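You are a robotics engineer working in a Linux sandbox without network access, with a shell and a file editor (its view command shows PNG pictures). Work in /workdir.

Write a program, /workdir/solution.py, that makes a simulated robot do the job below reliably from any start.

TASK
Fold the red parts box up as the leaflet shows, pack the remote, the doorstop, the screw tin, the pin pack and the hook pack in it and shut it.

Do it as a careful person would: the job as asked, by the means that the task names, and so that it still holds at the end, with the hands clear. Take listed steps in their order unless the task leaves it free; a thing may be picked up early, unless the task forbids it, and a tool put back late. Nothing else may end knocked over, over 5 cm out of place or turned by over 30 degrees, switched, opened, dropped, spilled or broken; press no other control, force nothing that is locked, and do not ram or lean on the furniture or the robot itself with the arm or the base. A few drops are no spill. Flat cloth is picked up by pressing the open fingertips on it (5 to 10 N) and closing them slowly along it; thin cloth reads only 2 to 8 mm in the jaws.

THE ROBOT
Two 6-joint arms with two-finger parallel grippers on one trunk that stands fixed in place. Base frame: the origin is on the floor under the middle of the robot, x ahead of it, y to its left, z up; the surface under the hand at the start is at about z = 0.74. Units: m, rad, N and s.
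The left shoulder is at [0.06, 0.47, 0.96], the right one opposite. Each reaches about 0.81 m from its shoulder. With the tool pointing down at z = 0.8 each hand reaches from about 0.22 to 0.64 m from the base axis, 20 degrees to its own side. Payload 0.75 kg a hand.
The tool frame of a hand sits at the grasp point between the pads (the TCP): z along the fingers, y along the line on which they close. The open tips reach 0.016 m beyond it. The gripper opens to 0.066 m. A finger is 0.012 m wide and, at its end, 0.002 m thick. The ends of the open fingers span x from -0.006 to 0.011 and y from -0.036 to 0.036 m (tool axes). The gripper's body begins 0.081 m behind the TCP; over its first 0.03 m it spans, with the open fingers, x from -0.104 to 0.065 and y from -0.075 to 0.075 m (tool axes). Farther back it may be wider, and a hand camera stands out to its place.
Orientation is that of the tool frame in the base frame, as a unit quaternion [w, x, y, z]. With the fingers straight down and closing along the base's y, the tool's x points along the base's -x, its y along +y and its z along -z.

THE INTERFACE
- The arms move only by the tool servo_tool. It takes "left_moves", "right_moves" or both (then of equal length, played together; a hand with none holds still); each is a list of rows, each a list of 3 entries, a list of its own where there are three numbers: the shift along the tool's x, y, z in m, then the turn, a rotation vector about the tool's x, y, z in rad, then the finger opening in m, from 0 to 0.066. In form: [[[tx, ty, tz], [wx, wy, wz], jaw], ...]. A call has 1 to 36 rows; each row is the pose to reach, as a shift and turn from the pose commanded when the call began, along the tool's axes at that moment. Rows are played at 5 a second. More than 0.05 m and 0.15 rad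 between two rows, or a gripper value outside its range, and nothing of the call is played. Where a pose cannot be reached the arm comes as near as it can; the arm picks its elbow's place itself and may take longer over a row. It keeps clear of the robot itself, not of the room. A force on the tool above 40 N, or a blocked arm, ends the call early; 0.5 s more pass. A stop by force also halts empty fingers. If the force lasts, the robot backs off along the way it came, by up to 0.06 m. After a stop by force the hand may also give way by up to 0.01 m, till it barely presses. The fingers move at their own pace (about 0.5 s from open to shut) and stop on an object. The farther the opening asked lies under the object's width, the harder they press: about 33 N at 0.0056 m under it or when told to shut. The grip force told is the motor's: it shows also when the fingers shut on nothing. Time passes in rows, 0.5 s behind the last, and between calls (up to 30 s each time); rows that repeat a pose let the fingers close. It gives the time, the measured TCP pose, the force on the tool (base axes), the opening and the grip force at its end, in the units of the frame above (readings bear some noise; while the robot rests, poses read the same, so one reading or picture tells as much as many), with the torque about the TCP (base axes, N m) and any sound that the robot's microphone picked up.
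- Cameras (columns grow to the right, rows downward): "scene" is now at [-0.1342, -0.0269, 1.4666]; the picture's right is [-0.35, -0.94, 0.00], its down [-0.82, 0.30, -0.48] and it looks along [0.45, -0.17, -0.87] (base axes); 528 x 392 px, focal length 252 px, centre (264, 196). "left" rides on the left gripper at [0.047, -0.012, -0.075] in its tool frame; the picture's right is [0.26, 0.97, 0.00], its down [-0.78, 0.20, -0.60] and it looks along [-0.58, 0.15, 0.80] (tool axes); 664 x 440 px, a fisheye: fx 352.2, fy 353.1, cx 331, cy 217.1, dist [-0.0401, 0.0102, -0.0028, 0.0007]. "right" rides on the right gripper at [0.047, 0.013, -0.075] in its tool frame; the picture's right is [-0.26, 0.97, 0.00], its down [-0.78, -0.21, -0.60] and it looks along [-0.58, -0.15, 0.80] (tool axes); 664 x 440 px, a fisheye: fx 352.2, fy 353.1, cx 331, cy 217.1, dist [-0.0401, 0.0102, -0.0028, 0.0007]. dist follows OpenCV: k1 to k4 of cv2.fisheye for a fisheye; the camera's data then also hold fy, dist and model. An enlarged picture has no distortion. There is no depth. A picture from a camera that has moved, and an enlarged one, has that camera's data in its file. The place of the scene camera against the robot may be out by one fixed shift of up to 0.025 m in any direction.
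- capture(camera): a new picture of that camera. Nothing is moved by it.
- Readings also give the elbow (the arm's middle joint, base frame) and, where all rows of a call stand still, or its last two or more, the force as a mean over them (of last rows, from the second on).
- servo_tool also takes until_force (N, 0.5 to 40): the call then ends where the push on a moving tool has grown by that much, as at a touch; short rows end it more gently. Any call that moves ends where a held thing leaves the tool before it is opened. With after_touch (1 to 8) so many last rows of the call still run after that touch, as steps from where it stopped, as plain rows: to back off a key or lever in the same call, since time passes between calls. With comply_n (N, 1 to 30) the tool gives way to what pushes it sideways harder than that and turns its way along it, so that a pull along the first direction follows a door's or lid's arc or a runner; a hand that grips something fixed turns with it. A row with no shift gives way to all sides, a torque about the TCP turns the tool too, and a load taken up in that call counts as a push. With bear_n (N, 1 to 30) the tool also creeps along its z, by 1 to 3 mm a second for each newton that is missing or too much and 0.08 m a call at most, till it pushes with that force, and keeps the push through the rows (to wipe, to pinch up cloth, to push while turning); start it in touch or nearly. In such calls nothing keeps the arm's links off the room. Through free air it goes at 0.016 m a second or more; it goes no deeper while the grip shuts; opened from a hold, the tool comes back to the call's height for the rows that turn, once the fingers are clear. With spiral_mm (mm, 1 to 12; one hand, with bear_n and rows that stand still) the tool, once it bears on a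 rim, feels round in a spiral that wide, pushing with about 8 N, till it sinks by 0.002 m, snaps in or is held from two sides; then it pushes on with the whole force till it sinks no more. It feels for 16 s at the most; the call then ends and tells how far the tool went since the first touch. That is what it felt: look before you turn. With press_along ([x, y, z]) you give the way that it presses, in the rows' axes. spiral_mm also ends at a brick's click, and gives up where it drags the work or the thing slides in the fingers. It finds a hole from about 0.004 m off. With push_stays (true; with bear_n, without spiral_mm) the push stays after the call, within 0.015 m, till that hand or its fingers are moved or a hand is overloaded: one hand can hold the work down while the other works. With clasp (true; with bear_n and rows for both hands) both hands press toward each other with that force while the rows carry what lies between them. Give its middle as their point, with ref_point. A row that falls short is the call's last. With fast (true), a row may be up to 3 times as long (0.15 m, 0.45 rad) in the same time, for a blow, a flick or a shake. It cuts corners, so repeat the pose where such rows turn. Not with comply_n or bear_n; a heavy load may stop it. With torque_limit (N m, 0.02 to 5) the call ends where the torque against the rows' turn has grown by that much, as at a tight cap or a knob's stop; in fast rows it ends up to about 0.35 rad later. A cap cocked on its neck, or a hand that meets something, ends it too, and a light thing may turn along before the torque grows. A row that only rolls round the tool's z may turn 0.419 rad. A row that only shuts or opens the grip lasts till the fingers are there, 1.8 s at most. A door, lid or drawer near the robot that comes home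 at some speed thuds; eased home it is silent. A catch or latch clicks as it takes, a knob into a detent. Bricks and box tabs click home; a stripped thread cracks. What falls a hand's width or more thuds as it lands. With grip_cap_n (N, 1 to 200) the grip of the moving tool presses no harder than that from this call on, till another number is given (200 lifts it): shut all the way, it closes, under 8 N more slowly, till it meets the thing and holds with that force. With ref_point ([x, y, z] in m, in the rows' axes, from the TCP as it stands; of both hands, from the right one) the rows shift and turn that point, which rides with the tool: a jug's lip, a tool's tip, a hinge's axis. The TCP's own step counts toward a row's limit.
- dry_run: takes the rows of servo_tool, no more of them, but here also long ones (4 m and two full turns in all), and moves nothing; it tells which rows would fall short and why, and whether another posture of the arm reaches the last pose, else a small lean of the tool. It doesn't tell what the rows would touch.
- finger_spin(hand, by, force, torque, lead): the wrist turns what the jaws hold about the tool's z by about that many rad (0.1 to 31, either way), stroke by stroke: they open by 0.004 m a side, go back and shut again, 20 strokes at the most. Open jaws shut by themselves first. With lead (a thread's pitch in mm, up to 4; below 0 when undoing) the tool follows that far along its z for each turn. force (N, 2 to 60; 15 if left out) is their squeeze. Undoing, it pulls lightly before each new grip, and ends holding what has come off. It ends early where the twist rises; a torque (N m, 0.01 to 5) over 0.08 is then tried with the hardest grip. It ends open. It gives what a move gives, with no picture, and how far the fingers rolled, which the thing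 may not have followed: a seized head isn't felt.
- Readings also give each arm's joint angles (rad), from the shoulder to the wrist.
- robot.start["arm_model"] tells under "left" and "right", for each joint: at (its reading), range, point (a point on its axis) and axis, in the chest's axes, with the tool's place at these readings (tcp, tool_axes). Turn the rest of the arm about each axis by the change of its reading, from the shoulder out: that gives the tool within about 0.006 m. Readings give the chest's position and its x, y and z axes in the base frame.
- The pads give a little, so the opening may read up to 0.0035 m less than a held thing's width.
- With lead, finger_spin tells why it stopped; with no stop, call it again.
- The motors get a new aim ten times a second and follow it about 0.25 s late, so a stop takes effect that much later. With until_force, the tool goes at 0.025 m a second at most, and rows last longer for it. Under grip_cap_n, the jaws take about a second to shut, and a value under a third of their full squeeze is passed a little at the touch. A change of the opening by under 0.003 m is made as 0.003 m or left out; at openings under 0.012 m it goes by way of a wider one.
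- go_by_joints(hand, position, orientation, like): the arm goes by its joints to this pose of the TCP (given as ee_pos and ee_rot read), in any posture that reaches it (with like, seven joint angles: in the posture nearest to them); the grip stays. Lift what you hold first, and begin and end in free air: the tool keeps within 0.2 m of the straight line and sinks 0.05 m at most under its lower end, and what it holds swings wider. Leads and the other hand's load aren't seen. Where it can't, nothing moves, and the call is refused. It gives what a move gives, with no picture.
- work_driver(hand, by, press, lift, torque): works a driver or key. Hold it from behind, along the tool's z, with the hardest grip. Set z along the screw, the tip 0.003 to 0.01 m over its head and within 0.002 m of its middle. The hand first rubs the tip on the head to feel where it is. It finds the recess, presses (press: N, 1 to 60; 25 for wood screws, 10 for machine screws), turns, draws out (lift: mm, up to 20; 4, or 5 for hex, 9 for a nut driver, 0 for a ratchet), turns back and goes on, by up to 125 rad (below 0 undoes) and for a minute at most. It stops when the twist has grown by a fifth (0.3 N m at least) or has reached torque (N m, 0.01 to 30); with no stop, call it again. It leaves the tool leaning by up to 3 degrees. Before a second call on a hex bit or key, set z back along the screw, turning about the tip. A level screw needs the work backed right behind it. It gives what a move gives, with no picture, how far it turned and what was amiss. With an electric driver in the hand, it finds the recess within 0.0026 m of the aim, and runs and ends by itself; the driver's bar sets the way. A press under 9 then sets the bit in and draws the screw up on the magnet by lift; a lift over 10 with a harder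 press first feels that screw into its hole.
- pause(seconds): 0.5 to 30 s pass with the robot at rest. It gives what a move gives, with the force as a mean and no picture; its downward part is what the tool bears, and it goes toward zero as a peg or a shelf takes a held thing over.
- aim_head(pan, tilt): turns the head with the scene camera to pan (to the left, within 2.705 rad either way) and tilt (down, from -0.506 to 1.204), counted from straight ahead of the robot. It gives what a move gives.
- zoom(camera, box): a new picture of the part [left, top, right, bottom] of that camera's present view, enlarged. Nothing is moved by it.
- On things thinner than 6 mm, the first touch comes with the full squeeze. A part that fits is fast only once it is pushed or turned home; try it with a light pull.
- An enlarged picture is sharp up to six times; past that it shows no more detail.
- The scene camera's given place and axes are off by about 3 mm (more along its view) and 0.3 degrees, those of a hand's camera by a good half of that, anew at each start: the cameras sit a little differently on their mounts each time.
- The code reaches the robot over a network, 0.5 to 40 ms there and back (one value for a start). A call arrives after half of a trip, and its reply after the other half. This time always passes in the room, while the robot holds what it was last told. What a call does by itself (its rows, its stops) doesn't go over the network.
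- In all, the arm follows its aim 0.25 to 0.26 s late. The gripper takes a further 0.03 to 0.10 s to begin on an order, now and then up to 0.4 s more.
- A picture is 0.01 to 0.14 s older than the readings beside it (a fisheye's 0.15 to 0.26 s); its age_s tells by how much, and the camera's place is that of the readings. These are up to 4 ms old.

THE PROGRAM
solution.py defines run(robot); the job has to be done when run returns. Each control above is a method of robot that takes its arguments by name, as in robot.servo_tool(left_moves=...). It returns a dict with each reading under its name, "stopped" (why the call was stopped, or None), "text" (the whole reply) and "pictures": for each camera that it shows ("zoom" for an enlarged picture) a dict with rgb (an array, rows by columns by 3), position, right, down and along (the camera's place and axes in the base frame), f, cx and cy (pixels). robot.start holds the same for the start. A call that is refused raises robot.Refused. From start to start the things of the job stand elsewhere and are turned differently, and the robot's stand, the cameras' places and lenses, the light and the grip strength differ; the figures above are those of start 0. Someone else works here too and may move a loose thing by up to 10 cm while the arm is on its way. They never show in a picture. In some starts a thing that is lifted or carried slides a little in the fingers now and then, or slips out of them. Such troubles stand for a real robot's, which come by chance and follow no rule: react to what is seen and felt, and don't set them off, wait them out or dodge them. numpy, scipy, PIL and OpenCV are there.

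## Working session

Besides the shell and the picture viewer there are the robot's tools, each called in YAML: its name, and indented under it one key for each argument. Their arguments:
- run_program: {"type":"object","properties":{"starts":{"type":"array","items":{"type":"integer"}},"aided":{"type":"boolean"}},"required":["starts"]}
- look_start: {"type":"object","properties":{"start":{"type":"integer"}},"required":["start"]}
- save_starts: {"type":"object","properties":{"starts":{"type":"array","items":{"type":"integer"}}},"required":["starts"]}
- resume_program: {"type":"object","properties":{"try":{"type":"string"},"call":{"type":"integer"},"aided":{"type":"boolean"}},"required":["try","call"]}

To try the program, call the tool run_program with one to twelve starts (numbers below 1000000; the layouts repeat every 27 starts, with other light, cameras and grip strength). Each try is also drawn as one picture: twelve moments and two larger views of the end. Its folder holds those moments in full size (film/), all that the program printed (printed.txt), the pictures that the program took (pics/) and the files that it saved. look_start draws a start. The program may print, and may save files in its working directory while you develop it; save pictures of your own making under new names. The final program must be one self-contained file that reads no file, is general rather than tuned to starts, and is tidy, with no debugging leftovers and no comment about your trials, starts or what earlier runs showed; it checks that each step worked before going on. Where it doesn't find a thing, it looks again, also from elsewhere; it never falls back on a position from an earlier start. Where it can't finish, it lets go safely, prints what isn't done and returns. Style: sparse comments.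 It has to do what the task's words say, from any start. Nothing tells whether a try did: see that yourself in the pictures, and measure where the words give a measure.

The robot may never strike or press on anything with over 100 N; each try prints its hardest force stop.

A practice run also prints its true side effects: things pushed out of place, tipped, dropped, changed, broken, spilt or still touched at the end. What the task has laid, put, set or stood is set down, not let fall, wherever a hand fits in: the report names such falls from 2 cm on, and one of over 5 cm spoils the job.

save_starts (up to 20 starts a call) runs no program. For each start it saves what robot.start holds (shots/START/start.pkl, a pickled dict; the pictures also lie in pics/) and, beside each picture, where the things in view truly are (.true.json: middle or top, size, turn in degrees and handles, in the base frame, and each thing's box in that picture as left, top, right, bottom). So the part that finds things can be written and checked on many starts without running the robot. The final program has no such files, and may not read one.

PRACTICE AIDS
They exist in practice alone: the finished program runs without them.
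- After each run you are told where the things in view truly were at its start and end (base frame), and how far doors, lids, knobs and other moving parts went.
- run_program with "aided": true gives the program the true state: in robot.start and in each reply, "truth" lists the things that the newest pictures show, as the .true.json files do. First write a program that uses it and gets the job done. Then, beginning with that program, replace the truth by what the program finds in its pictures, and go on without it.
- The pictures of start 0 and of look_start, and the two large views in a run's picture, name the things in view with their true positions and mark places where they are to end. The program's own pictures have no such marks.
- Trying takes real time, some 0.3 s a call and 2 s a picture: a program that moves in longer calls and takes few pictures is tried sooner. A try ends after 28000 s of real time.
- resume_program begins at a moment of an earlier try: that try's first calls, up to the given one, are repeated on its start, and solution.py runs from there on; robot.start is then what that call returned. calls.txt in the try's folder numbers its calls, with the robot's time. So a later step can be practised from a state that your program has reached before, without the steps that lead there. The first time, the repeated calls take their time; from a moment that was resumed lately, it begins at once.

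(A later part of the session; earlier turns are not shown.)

run_program:
  starts: [0,2,6,7]
  aided: true

```text
start 0: the program ran to its end; ended at 776 s after 433 calls; force stops 3, the hardest at 44 N; side effects: none; picture: runs/070_start0/film.png
truly, at the start (base frame, m): red parts box middle [0.371, -0.194, 0.741], turned 179.0 degrees; remote middle [0.322, 0.057, 0.749], turned 100.0 degrees; red parts box inside top [0.371, -0.196, 0.743], turned 179.0 degrees; doorstop middle [0.388, 0.147, 0.751], turned 12.0 degrees; screw tin middle [0.625, 0.1, 0.75], turned -81.0 degrees; pin pack middle [0.607, -0.073, 0.75], turned 15.0 degrees; hook pack middle [0.515, 0.073, 0.75], turned 151.0 degrees; top hub middle [0.33, 0.24, 0.756], turned 90.0 degrees; new brake middle [0.44, 0.24, 0.756], turned 90.0 degrees; red parts box inner wall middle [0.372, -0.017, 0.741], turned to -0.0 degrees (shut 90.0, open 0.0); narrow film roll middle [0.54, 0.24, 0.79], turned 90.0 degrees; red parts box wall top middle [0.372, -0.046, 0.741], turned to -0.0 degrees (shut 90.0, open 0.0); tension knob middle [0.33, 0.33, 0.752], turned 90.0 degrees; red parts box right side middle [0.242, -0.193, 0.741], turned to 0.0 degrees (shut 90.0, open 0.0); red parts box front wall middle [0.372, -0.076, 0.741], turned to -0.0 degrees (shut 90.0, open 0.0); red parts box right front ear middle [0.244, -0.076, 0.741], turned to -0.0 degrees (shut 90.0, open 0.0)
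truly, at the end (base frame, m): red parts box middle [0.418, -0.149, 0.742], turned 179.0 degrees; remote middle [0.322, 0.057, 0.749], turned 100.0 degrees; red parts box inside top [0.418, -0.151, 0.743], turned 179.0 degrees; doorstop middle [0.388, 0.147, 0.751], turned 12.0 degrees; screw tin middle [0.625, 0.1, 0.75], turned -81.0 degrees; pin pack middle [0.607, -0.073, 0.75], turned 15.0 degrees; hook pack middle [0.515, 0.073, 0.75], turned 151.0 degrees; worn brake middle [0.33, 0.425, 0.756], turned 90.0 degrees; tension knob middle [0.33, 0.33, 0.752], turned 90.0 degrees; top hub middle [0.33, 0.24, 0.756], turned 90.0 degrees; red parts box lid flap middle [0.414, -0.489, 0.742], turned to 0.0 degrees (shut 90.0, open 0.0); film dispenser stand middle [0.455, 0.375, 0.817], turned -90.0 degrees; red parts box right lid wing middle [0.297, -0.382, 0.742], turned to 0.1 degrees (shut 90.0, open 0.0); new brake middle [0.44, 0.24, 0.756], turned 90.0 degrees; scrap tray middle [0.48, 0.528, 0.754], turned -90.0 degrees; red parts box lid middle [0.415, -0.38, 0.741], turned to 0.0 degrees (shut 90.0, open 0.0)
truly, parts that move: red parts box inner wall turns from 90 (shut) to 0 (open) degrees: -0 at the start, -0 to 154.9 on the way, 82.4 at the end; red parts box wall top turns from 90 (shut) to 0 (open) degrees: -0 at the start, -0.1 to 69.1 on the way, 33.6 at the end; red parts box right side turns from 90 (shut) to 0 (open) degrees: 0 at the start, 0 to 141.4 on the way, 85.8 at the end; red parts box front wall turns from 90 (shut) to 0 (open) degrees: -0 at the start, -2.4 to 90.9 on the way, 53.1 at the end; red parts box right front ear turns from 90 (shut) to 0 (open) degrees: -0 at the start, -14.1 to 155 on the way, 86.4 at the end; red parts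 box back wall turns from 90 (shut) to 0 (open) degrees: -0 at the start, -0.9 to 0.2 on the way, -0 at the end; red parts box right back ear turns from 90 (shut) to 0 (open) degrees: 0 at the start, -14.1 to 156 on the way, 89.5 at the end; red parts box lid flap turns from 90 (shut) to 0 (open) degrees: 0 at the start, 0 to 0 on the way, 0 at the end
[-1.5  2.6 -0.6] rot [ 0.4 -0.   0.4] F [ 2.1 -9.7 29.1] w 0.0017 0.1
[0.412, -0.16, 0.742] 0/0 far=88 fbe=88 ffe=90 front=90 inner=118 near=88 nbe=90 nfe=90 top=61
34       t=737 l tip [-81.5  -0.4  57. ] off [-1.5  2.6 -0.9] rot [ 0.4 -0.   0.4] F [ 2.6 -6.9 34.1] w 0.0014 0.2
[0.412, -0.16, 0.742] 0/0 far=88 fbe=88 ffe=90 front=90 inner=117 near=88 nbe=90 nfe=90 top=63
STOP 407 servo_tool stopped in row 2 (left hand): the force on the tool passed its limit at 44 N (the readings are from after the stop); the commanded pose is now the measured one
15       t=748 l tip [-83.7   0.4  57.4] off [-3.7  1.4 -0.5] rot [0.3 0.5 0.2] F [ 0.1  0.9 19.8] w 0.0031 0.0
[0.412, -0.16, 0.742] 0/0 far=88 fbe=88 ffe=90 front=90 inner=112 near=88 nbe=90 nfe=90 top=68
22       t=749 l tip [-83.8   0.2  57.1] off [-3.8  1.2 -0.8] rot [0.3 0.4 0.3] F [  3.4 -10.4  27.8] w 0.0024 0.1
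[0.412, -0.16, 0.742] 0/0 far=88 fbe=88 ffe=90 front=90 inner=112 near=88 nbe=90 nfe=90 top=68
28       t=751 l tip [-83.9   0.2  56.9] off [-3.9  1.2 -1. ] rot [0.2 0.4 0.3] F [  4.6 -10.4  33.8] w 0.002 0.1
[0.412, -0.16, 0.742] 0/0 far=88 fbe=88 ffe=90 front=90 inner=112 near=88 nbe=90 nfe=90 top=68
STOP 417 servo_tool stopped in row 3 (left hand): the force on the tool passed its limit at 41 N (the readings are from after the stop); the commanded pose is now the measured one
15       t=762 l tip [-81.   -4.8  57. ] off [-1.   0.2 -0.9] rot [0.2 0.2 0.4] F [ 2.7 -7.6 18. ] w 0.0014 0.0
[0.412, -0.16, 0.742] 0/0 far=88 fbe=88 ffe=90 front=90 inner=113 near=88 nbe=90 nfe=90 top=67
22       t=763 l tip [-81.3  -4.7  56.8] off [-1.3  0.3 -1.1] rot [0.3 0.1 0.4] F [ 2.6 -8.2 23.5] w 0.001 0.1
[0.412, -0.16, 0.742] 0/0 far=88 fbe=88 ffe=90 front=90 inner=112 near=88 nbe=90 nfe=90 top=68
28       t=765 l tip [-81.4  -4.8  56.7] off [-1.4  0.2 -1.2] rot [0.3 0.  0.3] F [  4.2 -10.4  29.2] w 0.0007 0.1
[0.412, -0.16, 0.742] 0/0 far=88 fbe=88 ffe=90 front=90 inner=112 near=88 nbe=90 nfe=90 top=68
STOP 427 servo_tool stopped in row 3 (left hand): the force on the tool passed its limit at 40 N (the readings are from after the stop); the commanded pose is now the measured one
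   locate 0.84 [ 0.408 -0.143] -0.3 front=53 top=80 inner=100 near=83 nfe=90 nbe=90 far=84 ffe=90 fbe=88 | T [0.418, -0.149, 0.742] -1/0 far=86 fbe=88 ffe=85 front=53 inner=82 near=86 nbe=90 nfe=86 top=34
Given up: the front wall is not locked. Not done: lock the front wall, fold the wings and the flap, pack the things, shut the lid.

start 2: the program ran to its end; ended at 1389 s after 876 calls; force stops 1, the hardest at 40 N; side effects: none; picture: runs/070_start2/film.png
truly, at the start (base frame, m): red parts box middle [0.479, -0.279, 0.741], turned -159.0 degrees; remote middle [0.372, 0.155, 0.749], turned -91.0 degrees; red parts box inside top [0.48, -0.28, 0.743], turned -159.0 degrees; doorstop middle [0.327, 0.054, 0.751], turned 68.0 degrees; screw tin middle [0.451, 0.076, 0.75], turned -73.0 degrees; pin pack middle [0.559, 0.039, 0.75], turned 17.0 degrees; hook pack middle [0.541, 0.14, 0.75], turned -101.0 degrees; top hub middle [0.33, 0.24, 0.756], turned 90.0 degrees; new brake middle [0.44, 0.24, 0.756], turned 90.0 degrees; narrow film roll middle [0.54, 0.24, 0.79], turned 90.0 degrees; tension knob middle [0.33, 0.33, 0.752], turned 90.0 degrees; red parts box right front ear middle [0.318, -0.214, 0.741], turned to -0.0 degrees (shut 90.0, open 0.0); red parts box inner wall middle [0.417, -0.112, 0.741], turned to -0.0 degrees (shut 90.0, open 0.0); red parts box wall top middle [0.427, -0.14, 0.741], turned to -0.0 degrees (shut 90.0, open 0.0); red parts box front wall middle [0.438, -0.168, 0.741], turned to -0.0 degrees (shut 90.0, open 0.0); film dispenser stand middle [0.455, 0.375, 0.817], turned -90.0 degrees
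truly, at the end (base frame, m): red parts box inside top [0.395, -0.181, 0.743], turned -180.0 degrees; hook pack middle [0.342, -0.217, 0.753], turned -180.0 degrees; worn brake middle [0.33, 0.425, 0.756], turned 90.0 degrees; tension knob middle [0.33, 0.33, 0.752], turned 90.0 degrees; top hub middle [0.33, 0.24, 0.756], turned 90.0 degrees; film dispenser stand middle [0.455, 0.375, 0.817], turned -90.0 degrees; new brake middle [0.44, 0.24, 0.756], turned 90.0 degrees; scrap tray middle [0.48, 0.528, 0.754], turned -90.0 degrees
truly, parts that move: red parts box right front ear turns from 90 (shut) to 0 (open) degrees: -0 at the start, -13 to 156 on the way, 89.9 at the end; red parts box inner wall turns from 90 (shut) to 0 (open) degrees: -0 at the start, -0 to 154.9 on the way, 100.8 at the end; red parts box wall top turns from 90 (shut) to 0 (open) degrees: -0 at the start, -0.1 to 80.4 on the way, 78.2 at the end; red parts box front wall turns from 90 (shut) to 0 (open) degrees: -0 at the start, -2.1 to 90.5 on the way, 89.6 at the end; red parts box right side turns from 90 (shut) to 0 (open) degrees: 0 at the start, 0 to 140.9 on the way, 88.6 at the end; red parts box left front ear turns from 90 (shut) to 0 (open) degrees: -0 at the start, -8.7 to 149.9 on the way, 89.6 at the end; red parts box right lid wing turns from 90 (shut) to 0 (open) degrees: 0 at the start, 0 to 158.5 on the way, 93.4 at the end; red parts box right back ear turns from 90 (shut) to 0 (open) degrees: 0 at the start, -12.9 to 155.2 on the way, 89.6 at the end
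.18, 0.741] 0/0 back=90 fbe=90 ffe=90 flap=86 front=90 inner=101 lid=68 nbe=90 top=78
   tuck [68.  99.2  2.3] -1.2 [-0.5 -1.6  1.9]       [0.395, -0.18, 0.741] 0/0 back=90 fbe=90 ffe=90 flap=99 front=90 inner=101 lid=67 nbe=90 top=78
   tuck [ 68.  110.    2.6] 0.5 [-0.5 -0.5  1.6]       [0.395, -0.18, 0.741] 0/0 back=90 fbe=90 ffe=90 flap=106 front=90 inner=101 lid=68 nbe=90 top=78
   tuck [ 68.  110.    2.5] -0.4 [-0.3 -1.4  1.5]       [0.395, -0.18, 0.741] 0/0 back=90 fbe=90 ffe=90 flap=108 front=90 inner=101 lid=68 nbe=90 top=78
   tuck [ 72.  110.    2.1] 0.2 [-0.4 -1.   1.9]       [0.395, -0.18, 0.741] 0/0 back=90 fbe=90 ffe=90 flap=107 front=90 inner=101 lid=72 nbe=90 top=78
   tuck [ 76.  110.    1.8] -0.2 [-0.1 -1.3  3.4]       [0.395, -0.18, 0.741] 0/0 back=89 fbe=90 ffe=90 flap=107 front=90 inner=101 lid=76 nbe=90 top=78
   tuck [ 79.  110.    1.4] 1.2 [-0.1 -0.6  1.3]       [0.395, -0.18, 0.741] 0/0 back=88 fbe=90 ffe=90 flap=105 front=90 inner=101 lid=81 nbe=90 top=78
STOP 853 servo_tool stopped in row 4 (left hand): the held thing left the tool; the commanded pose is now the measured one
   stopped: stopped in row 4 (left hand): the held thing left the tool; the commanded pose is now the measured one
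   locate 0.76 [ 0.39  -0.179] 0.2 back=89 lid=83 near=87 nbe=91 far=89 fbe=90 | T [0.395, -0.18, 0.741] 0/0 
STEP the lid is not shut 1 t=1365
   locate 0.76 [ 0.39  -0.179] 0.2  | T [0.395, -0.18, 0.741] 0/0 far=89 ffe=90 fw=91 flap=94 front=90 inner=101 lid=82 nw=93 top=78
press    t=1373 r tip [ 7.5 25.4 69.6] off [-2.5 -1.9 -1.3] rot [-0.1  0.3  0.2] F [ 1.  -0.4  5.7] w 0.0504 0.0
       [0.395, -0.18, 0.741] 0/0 far=89 ffe=90 fw=91 flap=93 front=90 inner=101 lid=86 nw=93 top=78
press    t=1374 r tip [ 7.6 26.  63.9] off [-2.4 -2.2 -2.6] rot [-0.1  0.4  0.1] F [-1.4 -2.9  4.5] w 0.0506 0.4
       [0.395, -0.18, 0.741] 0/0 far=89 ffe=90 fw=91 flap=91 front=90 inner=101 lid=88 nw=93 top=78
press    t=1375 r tip [ 8.  26.5 59.6] off [-2.  -2.3 -2.4] rot [-0.   0.3  0.2] F [0.5 0.7 4.8] w 0.0504 0.1
       [0.395, -0.18, 0.741] 0/0 far=89 ffe=90 fw=91 flap=89 front=90 inner=101 lid=90 nw=93 top=78
press    t=1376 r tip [ 8.  26.6 54.6] off [-2.  -2.7 -3. ] rot [-0.1  0.4  0.2] F [-1.6 -0.8  4.3] w 0.0506 0.0
       [0.395, -0.18, 0.741] 0/0 far=89 ffe=90 fw=91 flap=87 front=90 inner=101 lid=93 nw=93 top=78
   locate 0.79 [ 0.39  -0.179] 0.2 back=89 lid=91 near=88 nbe=91 far=91 fbe=90 | T [0.395, -0.18, 0.741] 0/0 
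CHECKPOINT shut_box call 876

start 6: the program ran to its end; ended at 1368 s after 863 calls; force stops 3, the hardest at 41 N; side effects: none; picture: runs/070_start6/film.png
truly, at the start (base frame, m): red parts box middle [0.394, -0.233, 0.741], turned 178.0 degrees; remote middle [0.376, 0.029, 0.749], turned -72.0 degrees; red parts box inside top [0.394, -0.235, 0.743], turned 178.0 degrees; doorstop middle [0.314, 0.13, 0.751], turned -163.0 degrees; screw tin middle [0.523, -0.004, 0.75], turned -79.0 degrees; pin pack middle [0.577, 0.129, 0.75], turned -131.0 degrees; hook pack middle [0.461, 0.136, 0.75], turned 111.0 degrees; red parts box front wall middle [0.397, -0.115, 0.741], turned to -0.0 degrees (shut 90.0, open 0.0); top hub middle [0.33, 0.24, 0.756], turned 90.0 degrees; new brake middle [0.44, 0.24, 0.756], turned 90.0 degrees; red parts box wall top middle [0.398, -0.085, 0.741], turned to -0.0 degrees (shut 90.0, open 0.0); narrow film roll middle [0.54, 0.24, 0.79], turned 90.0 degrees; red parts box right side middle [0.266, -0.23, 0.741], turned to 0.0 degrees (shut 90.0, open 0.0); red parts box inner wall middle [0.399, -0.056, 0.741], turned to -0.0 degrees (shut 90.0, open 0.0); red parts box right front ear middle [0.269, -0.112, 0.741], turned to -0.0 degrees (shut 90.0, open 0.0); red parts box left side middle [0.522, -0.237, 0.741], turned to 0.0 degrees (shut 90.0, open 0.0)
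truly, at the end (base frame, m): red parts box middle [0.39, -0.174, 0.741], turned -178.0 degrees; remote middle [0.446, -0.174, 0.752], turned -178.0 degrees; red parts box inside top [0.39, -0.176, 0.743], turned -178.0 degrees; doorstop middle [0.389, -0.148, 0.754], turned 92.0 degrees; screw tin middle [0.396, -0.222, 0.753], turned -175.0 degrees; pin pack middle [0.335, -0.141, 0.753], turned -178.0 degrees; hook pack middle [0.337, -0.217, 0.753], turned 2.0 degrees; red parts box lid flap middle [0.4, -0.454, 0.883], turned to 67.7 degrees (shut 90.0, open 0.0); red parts box right lid wing middle [0.301, -0.38, 0.835], turned to 92.2 degrees (shut 90.0, open 0.0); worn brake middle [0.33, 0.425, 0.756], turned 90.0 degrees; tension knob middle [0.33, 0.33, 0.752], turned 90.0 degrees; red parts box lid middle [0.398, -0.384, 0.816], turned to -0.7 degrees (shut 90.0, open 0.0); top hub middle [0.33, 0.24, 0.756], turned 90.0 degrees; red parts box left lid wing middle [0.494, -0.372, 0.835], turned to 90.9 degrees (shut 90.0, open 0.0); film dispenser stand middle [0.455, 0.375, 0.817], turned -90.0 degrees; new brake middle [0.44, 0.24, 0.756], turned 90.0 degrees
truly, parts that move: red parts box front wall turns from 90 (shut) to 0 (open) degrees: -0 at the start, -2.1 to 92 on the way, 41.5 at the end; red parts box wall top turns from 90 (shut) to 0 (open) degrees: -0 at the start, -0.1 to 80.9 on the way, 38.4 at the end; red parts box right side turns from 90 (shut) to 0 (open) degrees: 0 at the start, 0 to 141.3 on the way, 82.8 at the end; red parts box inner wall turns from 90 (shut) to 0 (open) degrees: -0 at the start, -0 to 154.9 on the way, 76.5 at the end; red parts box right front ear turns from 90 (shut) to 0 (open) degrees: -0 at the start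, -13.8 to 155.8 on the way, 78.8 at the end; red parts box left side turns from 90 (shut) to 0 (open) degrees: 0 at the start, 0 to 139.7 on the way, 81.7 at the end; red parts box left front ear turns from 90 (shut) to 0 (open) degrees: -0 at the start, -10.5 to 149.6 on the way, 84.3 at the end; red parts box back wall turns from 90 (shut) to 0 (open) degrees: -0 at the start, -0.6 to 32.6 on the way, 32.6 at the end
down     t=1275 l tip [471.1 130.9 743.8] off [-0.6  0.5 -0.2] rot [0.  0.1 0.1] F [-0.5  1.1  3. ] w 0.0636 0.0
grip     t=1278 l tip [471.2 131.  742.8] off [-0.5  0.6 -1.2] rot [-0.   0.1  0.2] F [-2.9  1.6  2. ] w 0.0415 8.8
set      t=1285 l tip [332.9   6.9 744. ] off [-1.1 -3.1  1. ] rot [-0.6 -0.4  0. ] F [ 2.1 -2.8  2.8] w 0.0415 8.8
   TRUE hook pack [0.323, 0.013, 0.751] 91.0 1
   locate 0.8 [ 0.396 -0.182] 1.2 near=85 nbe=89 far=87 fbe=89 | T [0.391, -0.174, 0.741] 2/0 fw=93 flap=68 nw=92
   found remote 0.98 (array([ 0.452, -0.182,  0.743]), 92)
   found doorstop 0.79 (array([ 0.396, -0.156,  0.743]), 90)
   found screw tin 1.0 (array([ 0.392, -0.228,  0.743]), -6)
   found pin pack 0.96 (array([ 0.34 , -0.146,  0.743]), 92)
   found hook pack 1.0 (array([0.329, 0.008, 0.74 ]), 1)
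PLAN hook pack right
   hand sees hook pack 1.0 [-2. -1.  0.] 0.3 z [ 0.  0. -1.]
down     t=1303 r tip [329.9   7.8 743.2] off [-1.1  0.7 -0.8] rot [0.3 0.1 0.2] F [3.8 4.7 3.3] w 0.066 0.0
grip     t=1306 r tip [330.2   6.2 741.1] off [-0.8 -0.9 -2.9] rot [0.  0.2 0.5] F [-0.2  0.3  4.3] w 0.0415 7.3
set      t=1317 r tip [ 341.5 -224.6  745.6] off [-0.   2.  -0.4] rot [ 0.3 -0.1  0. ] F [1.4 0.8 4.3] w 0.0415 8.5
   TRUE hook pack [0.338, -0.217, 0.755] 2.0 0
   locate 0.8 [ 0.396 -0.181] 1.2 near=84 nbe=89 far=86 fbe=89 | T [0.391, -0.174, 0.741] 2/0 fw=93 flap=68 nw=92
   found remote 0.95 (array([ 0.452, -0.182,  0.743]), 92)
   found doorstop 0.74 (array([ 0.396, -0.156,  0.743]), 90)
   found screw tin 1.0 (array([ 0.4  , -0.228,  0.743]), -6)
   found pin pack 0.98 (array([ 0.341, -0.146,  0.743]), 92)
   found hook pack 0.96 (array([ 0.342, -0.222,  0.743]), 92)
CHECKPOINT pack_box call 843
STEP the back wall is not up 0 t=1323
   locate 0.82 [ 0.396 -0.181] 1.2  | T [0.391, -0.174, 0.741] 2/0 far=86 ffe=84 front=51 inner=77 near=85 nbe=88 nfe=86 top=39
   locate 0.49 [ 0.394 -0.143] 1.4 back=26 near=81 nbe=89 far=83 fbe=87 | T [0.39, -0.174, 0.741] 2/0 fw=91 flap=68 lid=-1 nw=92
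   locate 0.58 [ 0.394 -0.143] 1.3 back=25 near=81 nbe=89 far=83 fbe=87 | T [0.39, -0.174, 0.741] 2/0 fw=91 flap=68 lid=-1 nw=92
   stopped: the box is not to be seen
   locate 0.49 [ 0.394 -0.143] 1.4 back=26 near=81 nbe=89 far=83 fbe=87 | T [0.39, -0.174, 0.741] 2/0 fw=91 flap=68 lid=-1 nw=92
   locate 0.58 [ 0.394 -0.143] 1.3 back=25 near=81 nbe=89 far=83 fbe=87 | T [0.39, -0.174, 0.741] 2/0 fw=91 flap=68 lid=-1 nw=92
Given up: the box is not to be seen. Not done: shut the lid.

start 7: the program ran to its end; ended at 1459 s after 884 calls; force stops 1, the hardest at 44 N; side effects: none; picture: runs/070_start7/film.png
truly, at the start (base frame, m): red parts box middle [0.433, -0.193, 0.741], turned 151.0 degrees; remote middle [0.595, 0.131, 0.749], turned -15.0 degrees; red parts box inside top [0.432, -0.195, 0.743], turned 151.0 degrees; doorstop middle [0.311, 0.135, 0.751], turned 155.0 degrees; screw tin middle [0.62, 0.257, 0.75], turned 70.0 degrees; pin pack middle [0.4, 0.256, 0.75], turned -98.0 degrees; hook pack middle [0.494, 0.098, 0.75], turned -113.0 degrees; red parts box right side middle [0.32, -0.131, 0.741], turned to 0.0 degrees (shut 90.0, open 0.0); red parts box right front ear middle [0.377, -0.029, 0.741], turned to -0.0 degrees (shut 90.0, open 0.0); red parts box front wall middle [0.49, -0.09, 0.741], turned to -0.0 degrees (shut 90.0, open 0.0); red parts box right back ear middle [0.264, -0.234, 0.741], turned to 0.0 degrees (shut 90.0, open 0.0); red parts box wall top middle [0.504, -0.064, 0.741], turned to -0.0 degrees (shut 90.0, open 0.0); red parts box inner wall middle [0.518, -0.038, 0.741], turned to -0.0 degrees (shut 90.0, open 0.0); red parts box back wall middle [0.375, -0.297, 0.741], turned to -0.0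 degrees (shut 90.0, open 0.0); top hub middle [0.33, 0.34, 0.756], turned 90.0 degrees; new brake middle [0.44, 0.34, 0.756], turned 90.0 degrees
truly, at the end (base frame, m): red parts box middle [0.39, -0.171, 0.741], turned 180.0 degrees; remote middle [0.448, -0.175, 0.752], turned 1.0 degrees; red parts box inside top [0.39, -0.173, 0.743], turned 180.0 degrees; doorstop middle [0.392, -0.149, 0.754], turned 90.0 degrees; screw tin middle [0.397, -0.223, 0.753], turned -67.0 degrees; pin pack middle [0.336, -0.138, 0.753], turned 179.0 degrees; hook pack middle [0.337, -0.213, 0.753], turned 179.0 degrees; tension knob middle [0.33, 0.43, 0.752], turned 90.0 degrees; top hub middle [0.33, 0.34, 0.756], turned 90.0 degrees; worn brake middle [0.33, 0.525, 0.756], turned 90.0 degrees; new brake middle [0.44, 0.34, 0.756], turned 90.0 degrees; film dispenser stand middle [0.455, 0.475, 0.817], turned -90.0 degrees; narrow film roll middle [0.54, 0.34, 0.79], turned 90.0 degrees
truly, parts that move: red parts box right side turns from 90 (shut) to 0 (open) degrees: 0 at the start, 0 to 142.3 on the way, 88.7 at the end; red parts box right front ear turns from 90 (shut) to 0 (open) degrees: -0 at the start, -16.7 to 154.8 on the way, 89.6 at the end; red parts box front wall turns from 90 (shut) to 0 (open) degrees: -0 at the start, -2.5 to 91.4 on the way, 89.6 at the end; red parts box right back ear turns from 90 (shut) to 0 (open) degrees: 0 at the start, -16.6 to 157.1 on the way, 89.5 at the end; red parts box wall top turns from 90 (shut) to 0 (open) degrees: -0 at the start, -0.2 to 81.9 on the way, 79.8 at the end; red parts box inner wall turns from 90 (shut) to 0 (open) degrees: -0 at the start, -0 to 155.2 on the way, 99.3 at the end; red parts box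 back wall turns from 90 (shut) to 0 (open) degrees: -0 at the start, -0.9 to 90.4 on the way, 88.5 at the end; red parts box lid flap turns from 90 (shut) to 0 (open) degrees: 0 at the start, 0 to 117.8 on the way, 86.2 at the end
ont=90 inner=99 lid=68 nbe=90 top=80
   tuck [68.  89.2  1.3] -0.9 [-0.8 -1.5  0.7]       [0.39, -0.171, 0.741] 0/0 back=90 fbe=90 ffe=90 flap=90 front=90 inner=99 lid=69 nbe=90 top=80
   tuck [68.  99.6  1.7] -1.4 [-1.7 -2.2  2.2]       [0.39, -0.171, 0.741] 0/0 back=90 fbe=90 ffe=90 flap=103 front=90 inner=99 lid=68 nbe=90 top=80
   tuck [ 68.  110.    1.9] -0.9 [-0.9 -1.8  1.9]       [0.39, -0.171, 0.741] 0/0 back=89 fbe=90 ffe=90 flap=112 front=90 inner=99 lid=68 nbe=90 top=80
   tuck [ 68.  110.    1.3] -1.0 [-0.9 -2.   1.7]       [0.39, -0.171, 0.741] 0/0 back=89 fbe=90 ffe=90 flap=112 front=90 inner=99 lid=68 nbe=90 top=80
   tuck [ 72.  110.    0.7] 0.4 [-0.5 -1.3  2.6]       [0.39, -0.171, 0.741] 0/0 back=88 fbe=90 ffe=90 flap=110 front=90 inner=99 lid=73 nbe=90 top=80
   tuck [ 76.  110.    0.5] 1.2 [-0.2 -1.   2.5]       [0.39, -0.171, 0.741] 0/0 back=87 fbe=89 ffe=90 flap=107 front=90 inner=99 lid=79 nbe=90 top=80
   tuck [ 79.  110.    0.6] 1.9 [-0.1 -0.6  1.9]       [0.39, -0.171, 0.741] 0/0 back=87 fbe=89 ffe=90 flap=106 front=90 inner=99 lid=83 nbe=89 top=80
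eased    t=1431 l tip [ 2.9 71.5 72.5] off [-0.1 -1.4  0.7] rot [0.3 0.2 0.1] F [-10.6  14.2   2.8] w 0.0277 0.0
       [0.391, -0.171, 0.741] 0/0 back=88 fbe=90 ffe=90 flap=94 front=90 inner=99 lid=84 nbe=90 top=80
on lid   t=1437 r tip [12.3 27.8 78.9] off [2.3 0.8 2. ] rot [ 0.2 -0.6  0.3] F [-0.8 -1.   3.5] w 0.0495 0.0
       [0.391, -0.171, 0.741] 0/0 far=89 ffe=90 fw=90 flap=92 front=90 inner=99 lid=84 nfe=90 top=80
press    t=1440 r tip [10.7 27.7 73. ] off [ 0.7  0.  -0.7] rot [-0.1  0.   0.1] F [-0.8 -1.6  4.9] w 0.0495 0.0
       [0.39, -0.171, 0.741] 0/0 far=89 ffe=90 fw=90 flap=92 front=90 inner=99 lid=86 nw=92 top=80
press    t=1441 r tip [10.7 28.5 67.7] off [ 0.7  0.  -0.6] rot [-0.   0.   0.1] F [ 0.9 -0.4  5. ] w 0.0495 0.4
       [0.39, -0.171, 0.741] 0/0 far=89 ffe=90 fw=90 flap=90 front=90 inner=99 lid=88 nw=92 top=80
press    t=1442 r tip [10.7 29.2 62.6] off [ 0.7  0.2 -0.3] rot [0.  0.1 0.2] F [-0.8 -1.1  5.7] w 0.0495 0.3
       [0.39, -0.171, 0.741] 0/0 far=89 ffe=90 fw=90 flap=89 front=90 inner=99 lid=90 nw=92 top=80
press    t=1443 r tip [11.  29.4 57.1] off [ 1.   0.1 -0.5] rot [ 0.2 -0.1  0.2] F [2.5 1.4 5.3] w 0.0495 0.0
       [0.39, -0.171, 0.741] 0/0 far=89 ffe=90 fw=90 flap=87 front=90 inner=99 lid=93 nfe=90 top=80
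   locate 0.8 [ 0.388 -0.177] -0.1 back=88 lid=92 near=88 nbe=91 far=90 fbe=89 | T [0.39, -0.171, 0.741] 0/0 
CHECKPOINT shut_box call 884
```

```bash
cd /workdir; python3 sumry.py 070_start0 070_start2 070_start6 070_start7
```

```text
===== 070_start0

CK survey call 58 
61s far/up#0 0.96 [the edge sticks] 0.97 
93s far/up#1 0.95 0.96 
124s far/up#2 
124s box/in place#0 0.95 0.98 0.98 0.99 
168s near/up#0 
168s box/in place#0 0.99 0.99 0.99 [the edge sticks] 0.99 
214s near/up#1 0.97 [the edge sticks] 0.99 
244s near/up#2 0.97 0.97 
274s near/up#3 
274s box/in place#0 0.97 0.92 0.76 0.99 
CK raise_sides call 201 
314s box/in place#0 0.99 0.99 
330s near back ear/in#0 0.94 0.98 
361s far back ear/in#0 0.96 
386s far front ear/in#0 0.93 
412s near front ear/in#0 0.94 [the box has moved] 0.93 
423s near front ear/in#1 
423s box/in place#0 0.94 0.94 0.94 0.94 
CK fold_ears call 273 
476s inner/up#0 0.93 [the box has moved] 0.95 
481s inner/up#1 0.94 [the edge sticks] 0.95 
515s inner/up#2 0.97 [the edge sticks] 0.95 
546s inner/up#3 0.97 0.93 
578s inner/up#4 0.95 0.94 
604s front/up#0 0.96 [the edge sticks] 0.94 
637s front/up#1 0.96 0.93 
CK front call 377 0.93 0.88 [STOP 407 servo_tool stopped in row 2 (left hand): the force on the tool passed its limit a] [STOP 417 servo_tool stopped in row 3 (left hand): the force on the tool passed its limit a] [STOP 427 servo_tool stopped in row 3 (left hand): the force on the tool passed its limit a] 0.84 top=80(T34),inner=100(T82),ffe=90(T85) 
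Given up: the front wall is not locked. Not done: lock the front wall, fold the wings and the flap, pack the things, shu
===== 070_start2

CK survey call 58 
60s near/up#0 1.0 [the edge sticks] 0.99 
91s near/up#1 0.99 0.98 
122s near/up#2 
122s box/in place#0 0.97 0.85 0.74 0.99 
163s far/up#0 
163s box/in place#0 0.98 0.99 0.99 [the edge slipped] 0.99 
200s far/up#1 0.99 [the edge sticks] 0.99 
232s far/up#2 0.99 0.99 
261s far/up#3 0.99 0.99 
CK raise_sides call 185 
286s near back ear/in#0 0.98 0.99 
316s far back ear/in#0 0.98 
341s far front ear/in#0 0.96 
367s near front ear/in#0 0.96 [the box has moved] 0.95 
378s near front ear/in#1 
378s box/in place#0 0.95 0.96 0.96 0.96 
CK fold_ears call 247 
430s inner/up#0 0.97 [the box has moved] 0.97 
435s inner/up#1 0.96 [the edge sticks] 0.96 
468s inner/up#2 0.98 [the edge sticks] 0.96 
501s inner/up#3 0.98 0.94 
524s inner/up#4 0.96 0.95 
550s front/up#0 0.97 [the edge sticks] 0.96 
582s front/up#1 0.97 0.95 
CK front call 349 0.95 0.89 [STOP 379 servo_tool stopped in row 3 (left hand): the force on the tool passed its limit a] 0.96 
CK lock_front call 384 
689s flap/up#0 
689s box/in place#0 0.89 0.95 0.95 0.95 
745s far wing/up#0 0.95 0.95 
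785s far wing/up#1 0.95 0.94 
811s near wing/up#0 
811s box/in place#0 0.95 0.96 0.95 [the edge sticks] 0.96 
863s near wing/up#1 0.95 0.95 
886s near wing/up#2 
886s box/in place#0 0.93 0.89 nw=69(T62) 0.89 0.96 
926s near wing/up#3 0.96 0.95 
CK fold_lid_edges call 520 
952s box/in place#0 0.95 0.95 0.95 
PLAN remote left 0.95 
PLAN remote right 0.95 
PLAN doorstop right 0.95 
PLAN screw tin left 0.95 
PLAN screw tin right 0.95 
PLAN pin pack left 0.95 
PLAN pin pack right 0.95 
PLAN hook pack left 0.95 
PLAN hook pack right 0.95 
CK pack_box call 805 
1266s back wall/up#0 0.94 0.95 
CK raised call 822 
1310s lid/shut#0 0.96 0.92 
CK held call 832 [stopped in row 4 (left hand): the held thing left the tool; ] 0.76 
1365s lid/shut#1 0.76 0.79 
CK shut_box call 876
===== 070_start6

CK survey call 58 
59s near/up#0 0.99 [STOP 69 servo_tool stopped in row 17 (right hand): the force on the tool passed its limit ] [stopped in row 17 (right hand): the force on the tool passed] 0.99 
84s near/up#1 0.97 0.97 
114s near/up#2 0.92 0.99 
139s far/up#0 
139s box/in place#0 0.96 0.99 0.99 [the edge slipped] 0.99 
176s far/up#1 0.99 [the edge sticks] 0.99 
207s far/up#2 0.99 0.99 
237s far/up#3 
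237s box/in place#0 0.99 0.99 0.99 0.99 
CK raise_sides call 184 
278s near back ear/in#0 0.98 0.99 
307s far back ear/in#0 0.98 
330s far front ear/in#0 0.95 
355s near front ear/in#0 0.95 [the box has moved] 0.95 
366s near front ear/in#1 0.94 0.95 
CK fold_ears call 236 
401s inner/up#0 0.95 [the box has moved] 0.95 
406s inner/up#1 
406s box/in place#0 0.95 0.95 0.95 [the edge sticks] 0.96 
455s inner/up#2 0.98 0.95 
492s inner/up#3 
492s box/in place#0 0.95 0.94 0.98 0.92 
534s front/up#0 0.95 [the edge sticks] 0.95 
564s front/up#1 0.97 [the edge sticks] 0.96 
596s front/up#2 
596s box/in place#0 0.96 0.95 0.97 [the edge sticks] 0.95 
644s front/up#3 0.97 0.93 
CK front call 388 0.93 [reach] 0.89 0.94 
CK lock_front call 421 
751s flap/up#0 
751s box/in place#0 0.91 0.95 0.95 [STOP 446 servo_tool stopped in row 16 (right hand): the force on the tool passed its limit] [stopped in row 16 (right hand): the force on the tool passed] 0.89 
801s flap/up#1 
801s box/in place#0 0.89 0.95 0.95 0.95 
842s far wing/up#0 0.95 0.89 fw=44(T55) 
880s far wing/up#1 0.88 0.9 
903s far wing/up#2 0.9 0.9 
928s near wing/up#0 
928s box/in place#0 0.9 0.96 0.92 [STOP 544 servo_tool stopped in row 14 (right hand): the force on the tool passed its limit] [stopped in row 14 (right hand): the force on the tool passed] 0.95 
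982s near wing/up#1 
982s box/in place#0 0.9 0.95 0.92 0.94 
1018s near wing/up#2 0.93 0.96 
CK fold_lid_edges call 584 
1041s box/in place#0 0.95 0.8 0.8 
PLAN remote right 0.8 
PLAN doorstop left 0.81 
PLAN doorstop right 0.8 
PLAN screw tin left 0.8 
PLAN screw tin right 0.8 
PLAN pin pack left 0.8 
PLAN pin pack right 0.8 
PLAN hook pack left 0.8 
PLAN hook pack right 0.8 
CK pack_box call 843 
1323s back wall/up#0 0.82 0.49 0.58 [the box is not to be seen] 0.49 0.58 
Given up: the box is not to be seen. Not done: shut the lid.
===== 070_start7

CK survey call 58 
60s near/up#0 0.99 [the edge sticks] 0.99 
91s near/up#1 1.0 [STOP 86 servo_tool stopped in row 2 (right hand): the force on the tool passed its limit a] [stopped in row 2 (right hand): the force on the tool passed ] 0.99 
116s near/up#2 0.99 0.92 
135s near/up#3 
135s box/in place#0 0.91 0.98 0.93 0.99 
178s far/up#0 
178s box/in place#0 0.96 0.99 0.99 [the edge slipped] 0.99 
215s far/up#1 0.99 [the edge sticks] 0.99 
248s far/up#2 0.99 0.99 
286s far/up#3 0.99 0.99 
CK raise_sides call 196 
310s near back ear/in#0 0.98 0.99 
340s far back ear/in#0 0.97 
365s far front ear/in#0 0.95 
391s near front ear/in#0 0.95 [the box has moved] 0.95 
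402s near front ear/in#1 
402s box/in place#0 0.95 0.96 0.96 0.96 
CK fold_ears call 258 
455s inner/up#0 0.96 [the box has moved] 0.96 
460s inner/up#1 0.95 [the edge sticks] 0.97 
494s inner/up#2 0.98 0.96 
533s inner/up#3 0.98 0.96 
561s front/up#0 0.98 [the edge sticks] 0.96 
591s front/up#1 0.97 0.94 
CK front call 348 0.93 0.93 0.97 
CK lock_front call 380 
695s flap/up#0 
695s box/in place#0 0.88 0.89 0.89 0.9 
751s far wing/up#0 0.9 0.9 fw=55(T60) 
791s far wing/up#1 0.91 0.91 
816s near wing/up#0 
816s box/in place#0 0.85 0.96 0.91 [the edge sticks] 0.97 
866s near wing/up#1 0.91 0.95 
887s near wing/up#2 
887s box/in place#0 0.85 0.9 nw=71(T62) 0.88 0.97 
925s near wing/up#3 
925s box/in place#0 0.93 0.97 0.92 0.96 
974s near wing/up#4 0.96 0.97 
CK fold_lid_edges call 539 
997s box/in place#0 0.93 0.89 0.9 
PLAN remote left 0.89 
PLAN remote right 0.9 
PLAN doorstop left 0.89 
PLAN doorstop right 0.89 
PLAN screw tin left 0.89 
PLAN screw tin left 0.89 
PLAN screw tin right 0.89 
PLAN pin pack left 0.89 
PLAN pin pack right 0.9 
PLAN hook pack left 0.89 
PLAN hook pack right 0.9 
CK pack_box call 816 
1343s back wall/up#0 0.93 0.9 
CK raised call 833 
1385s lid/shut#0 0.9 0.89 
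CK held call 843 0.8 
CK shut_box call 884
```

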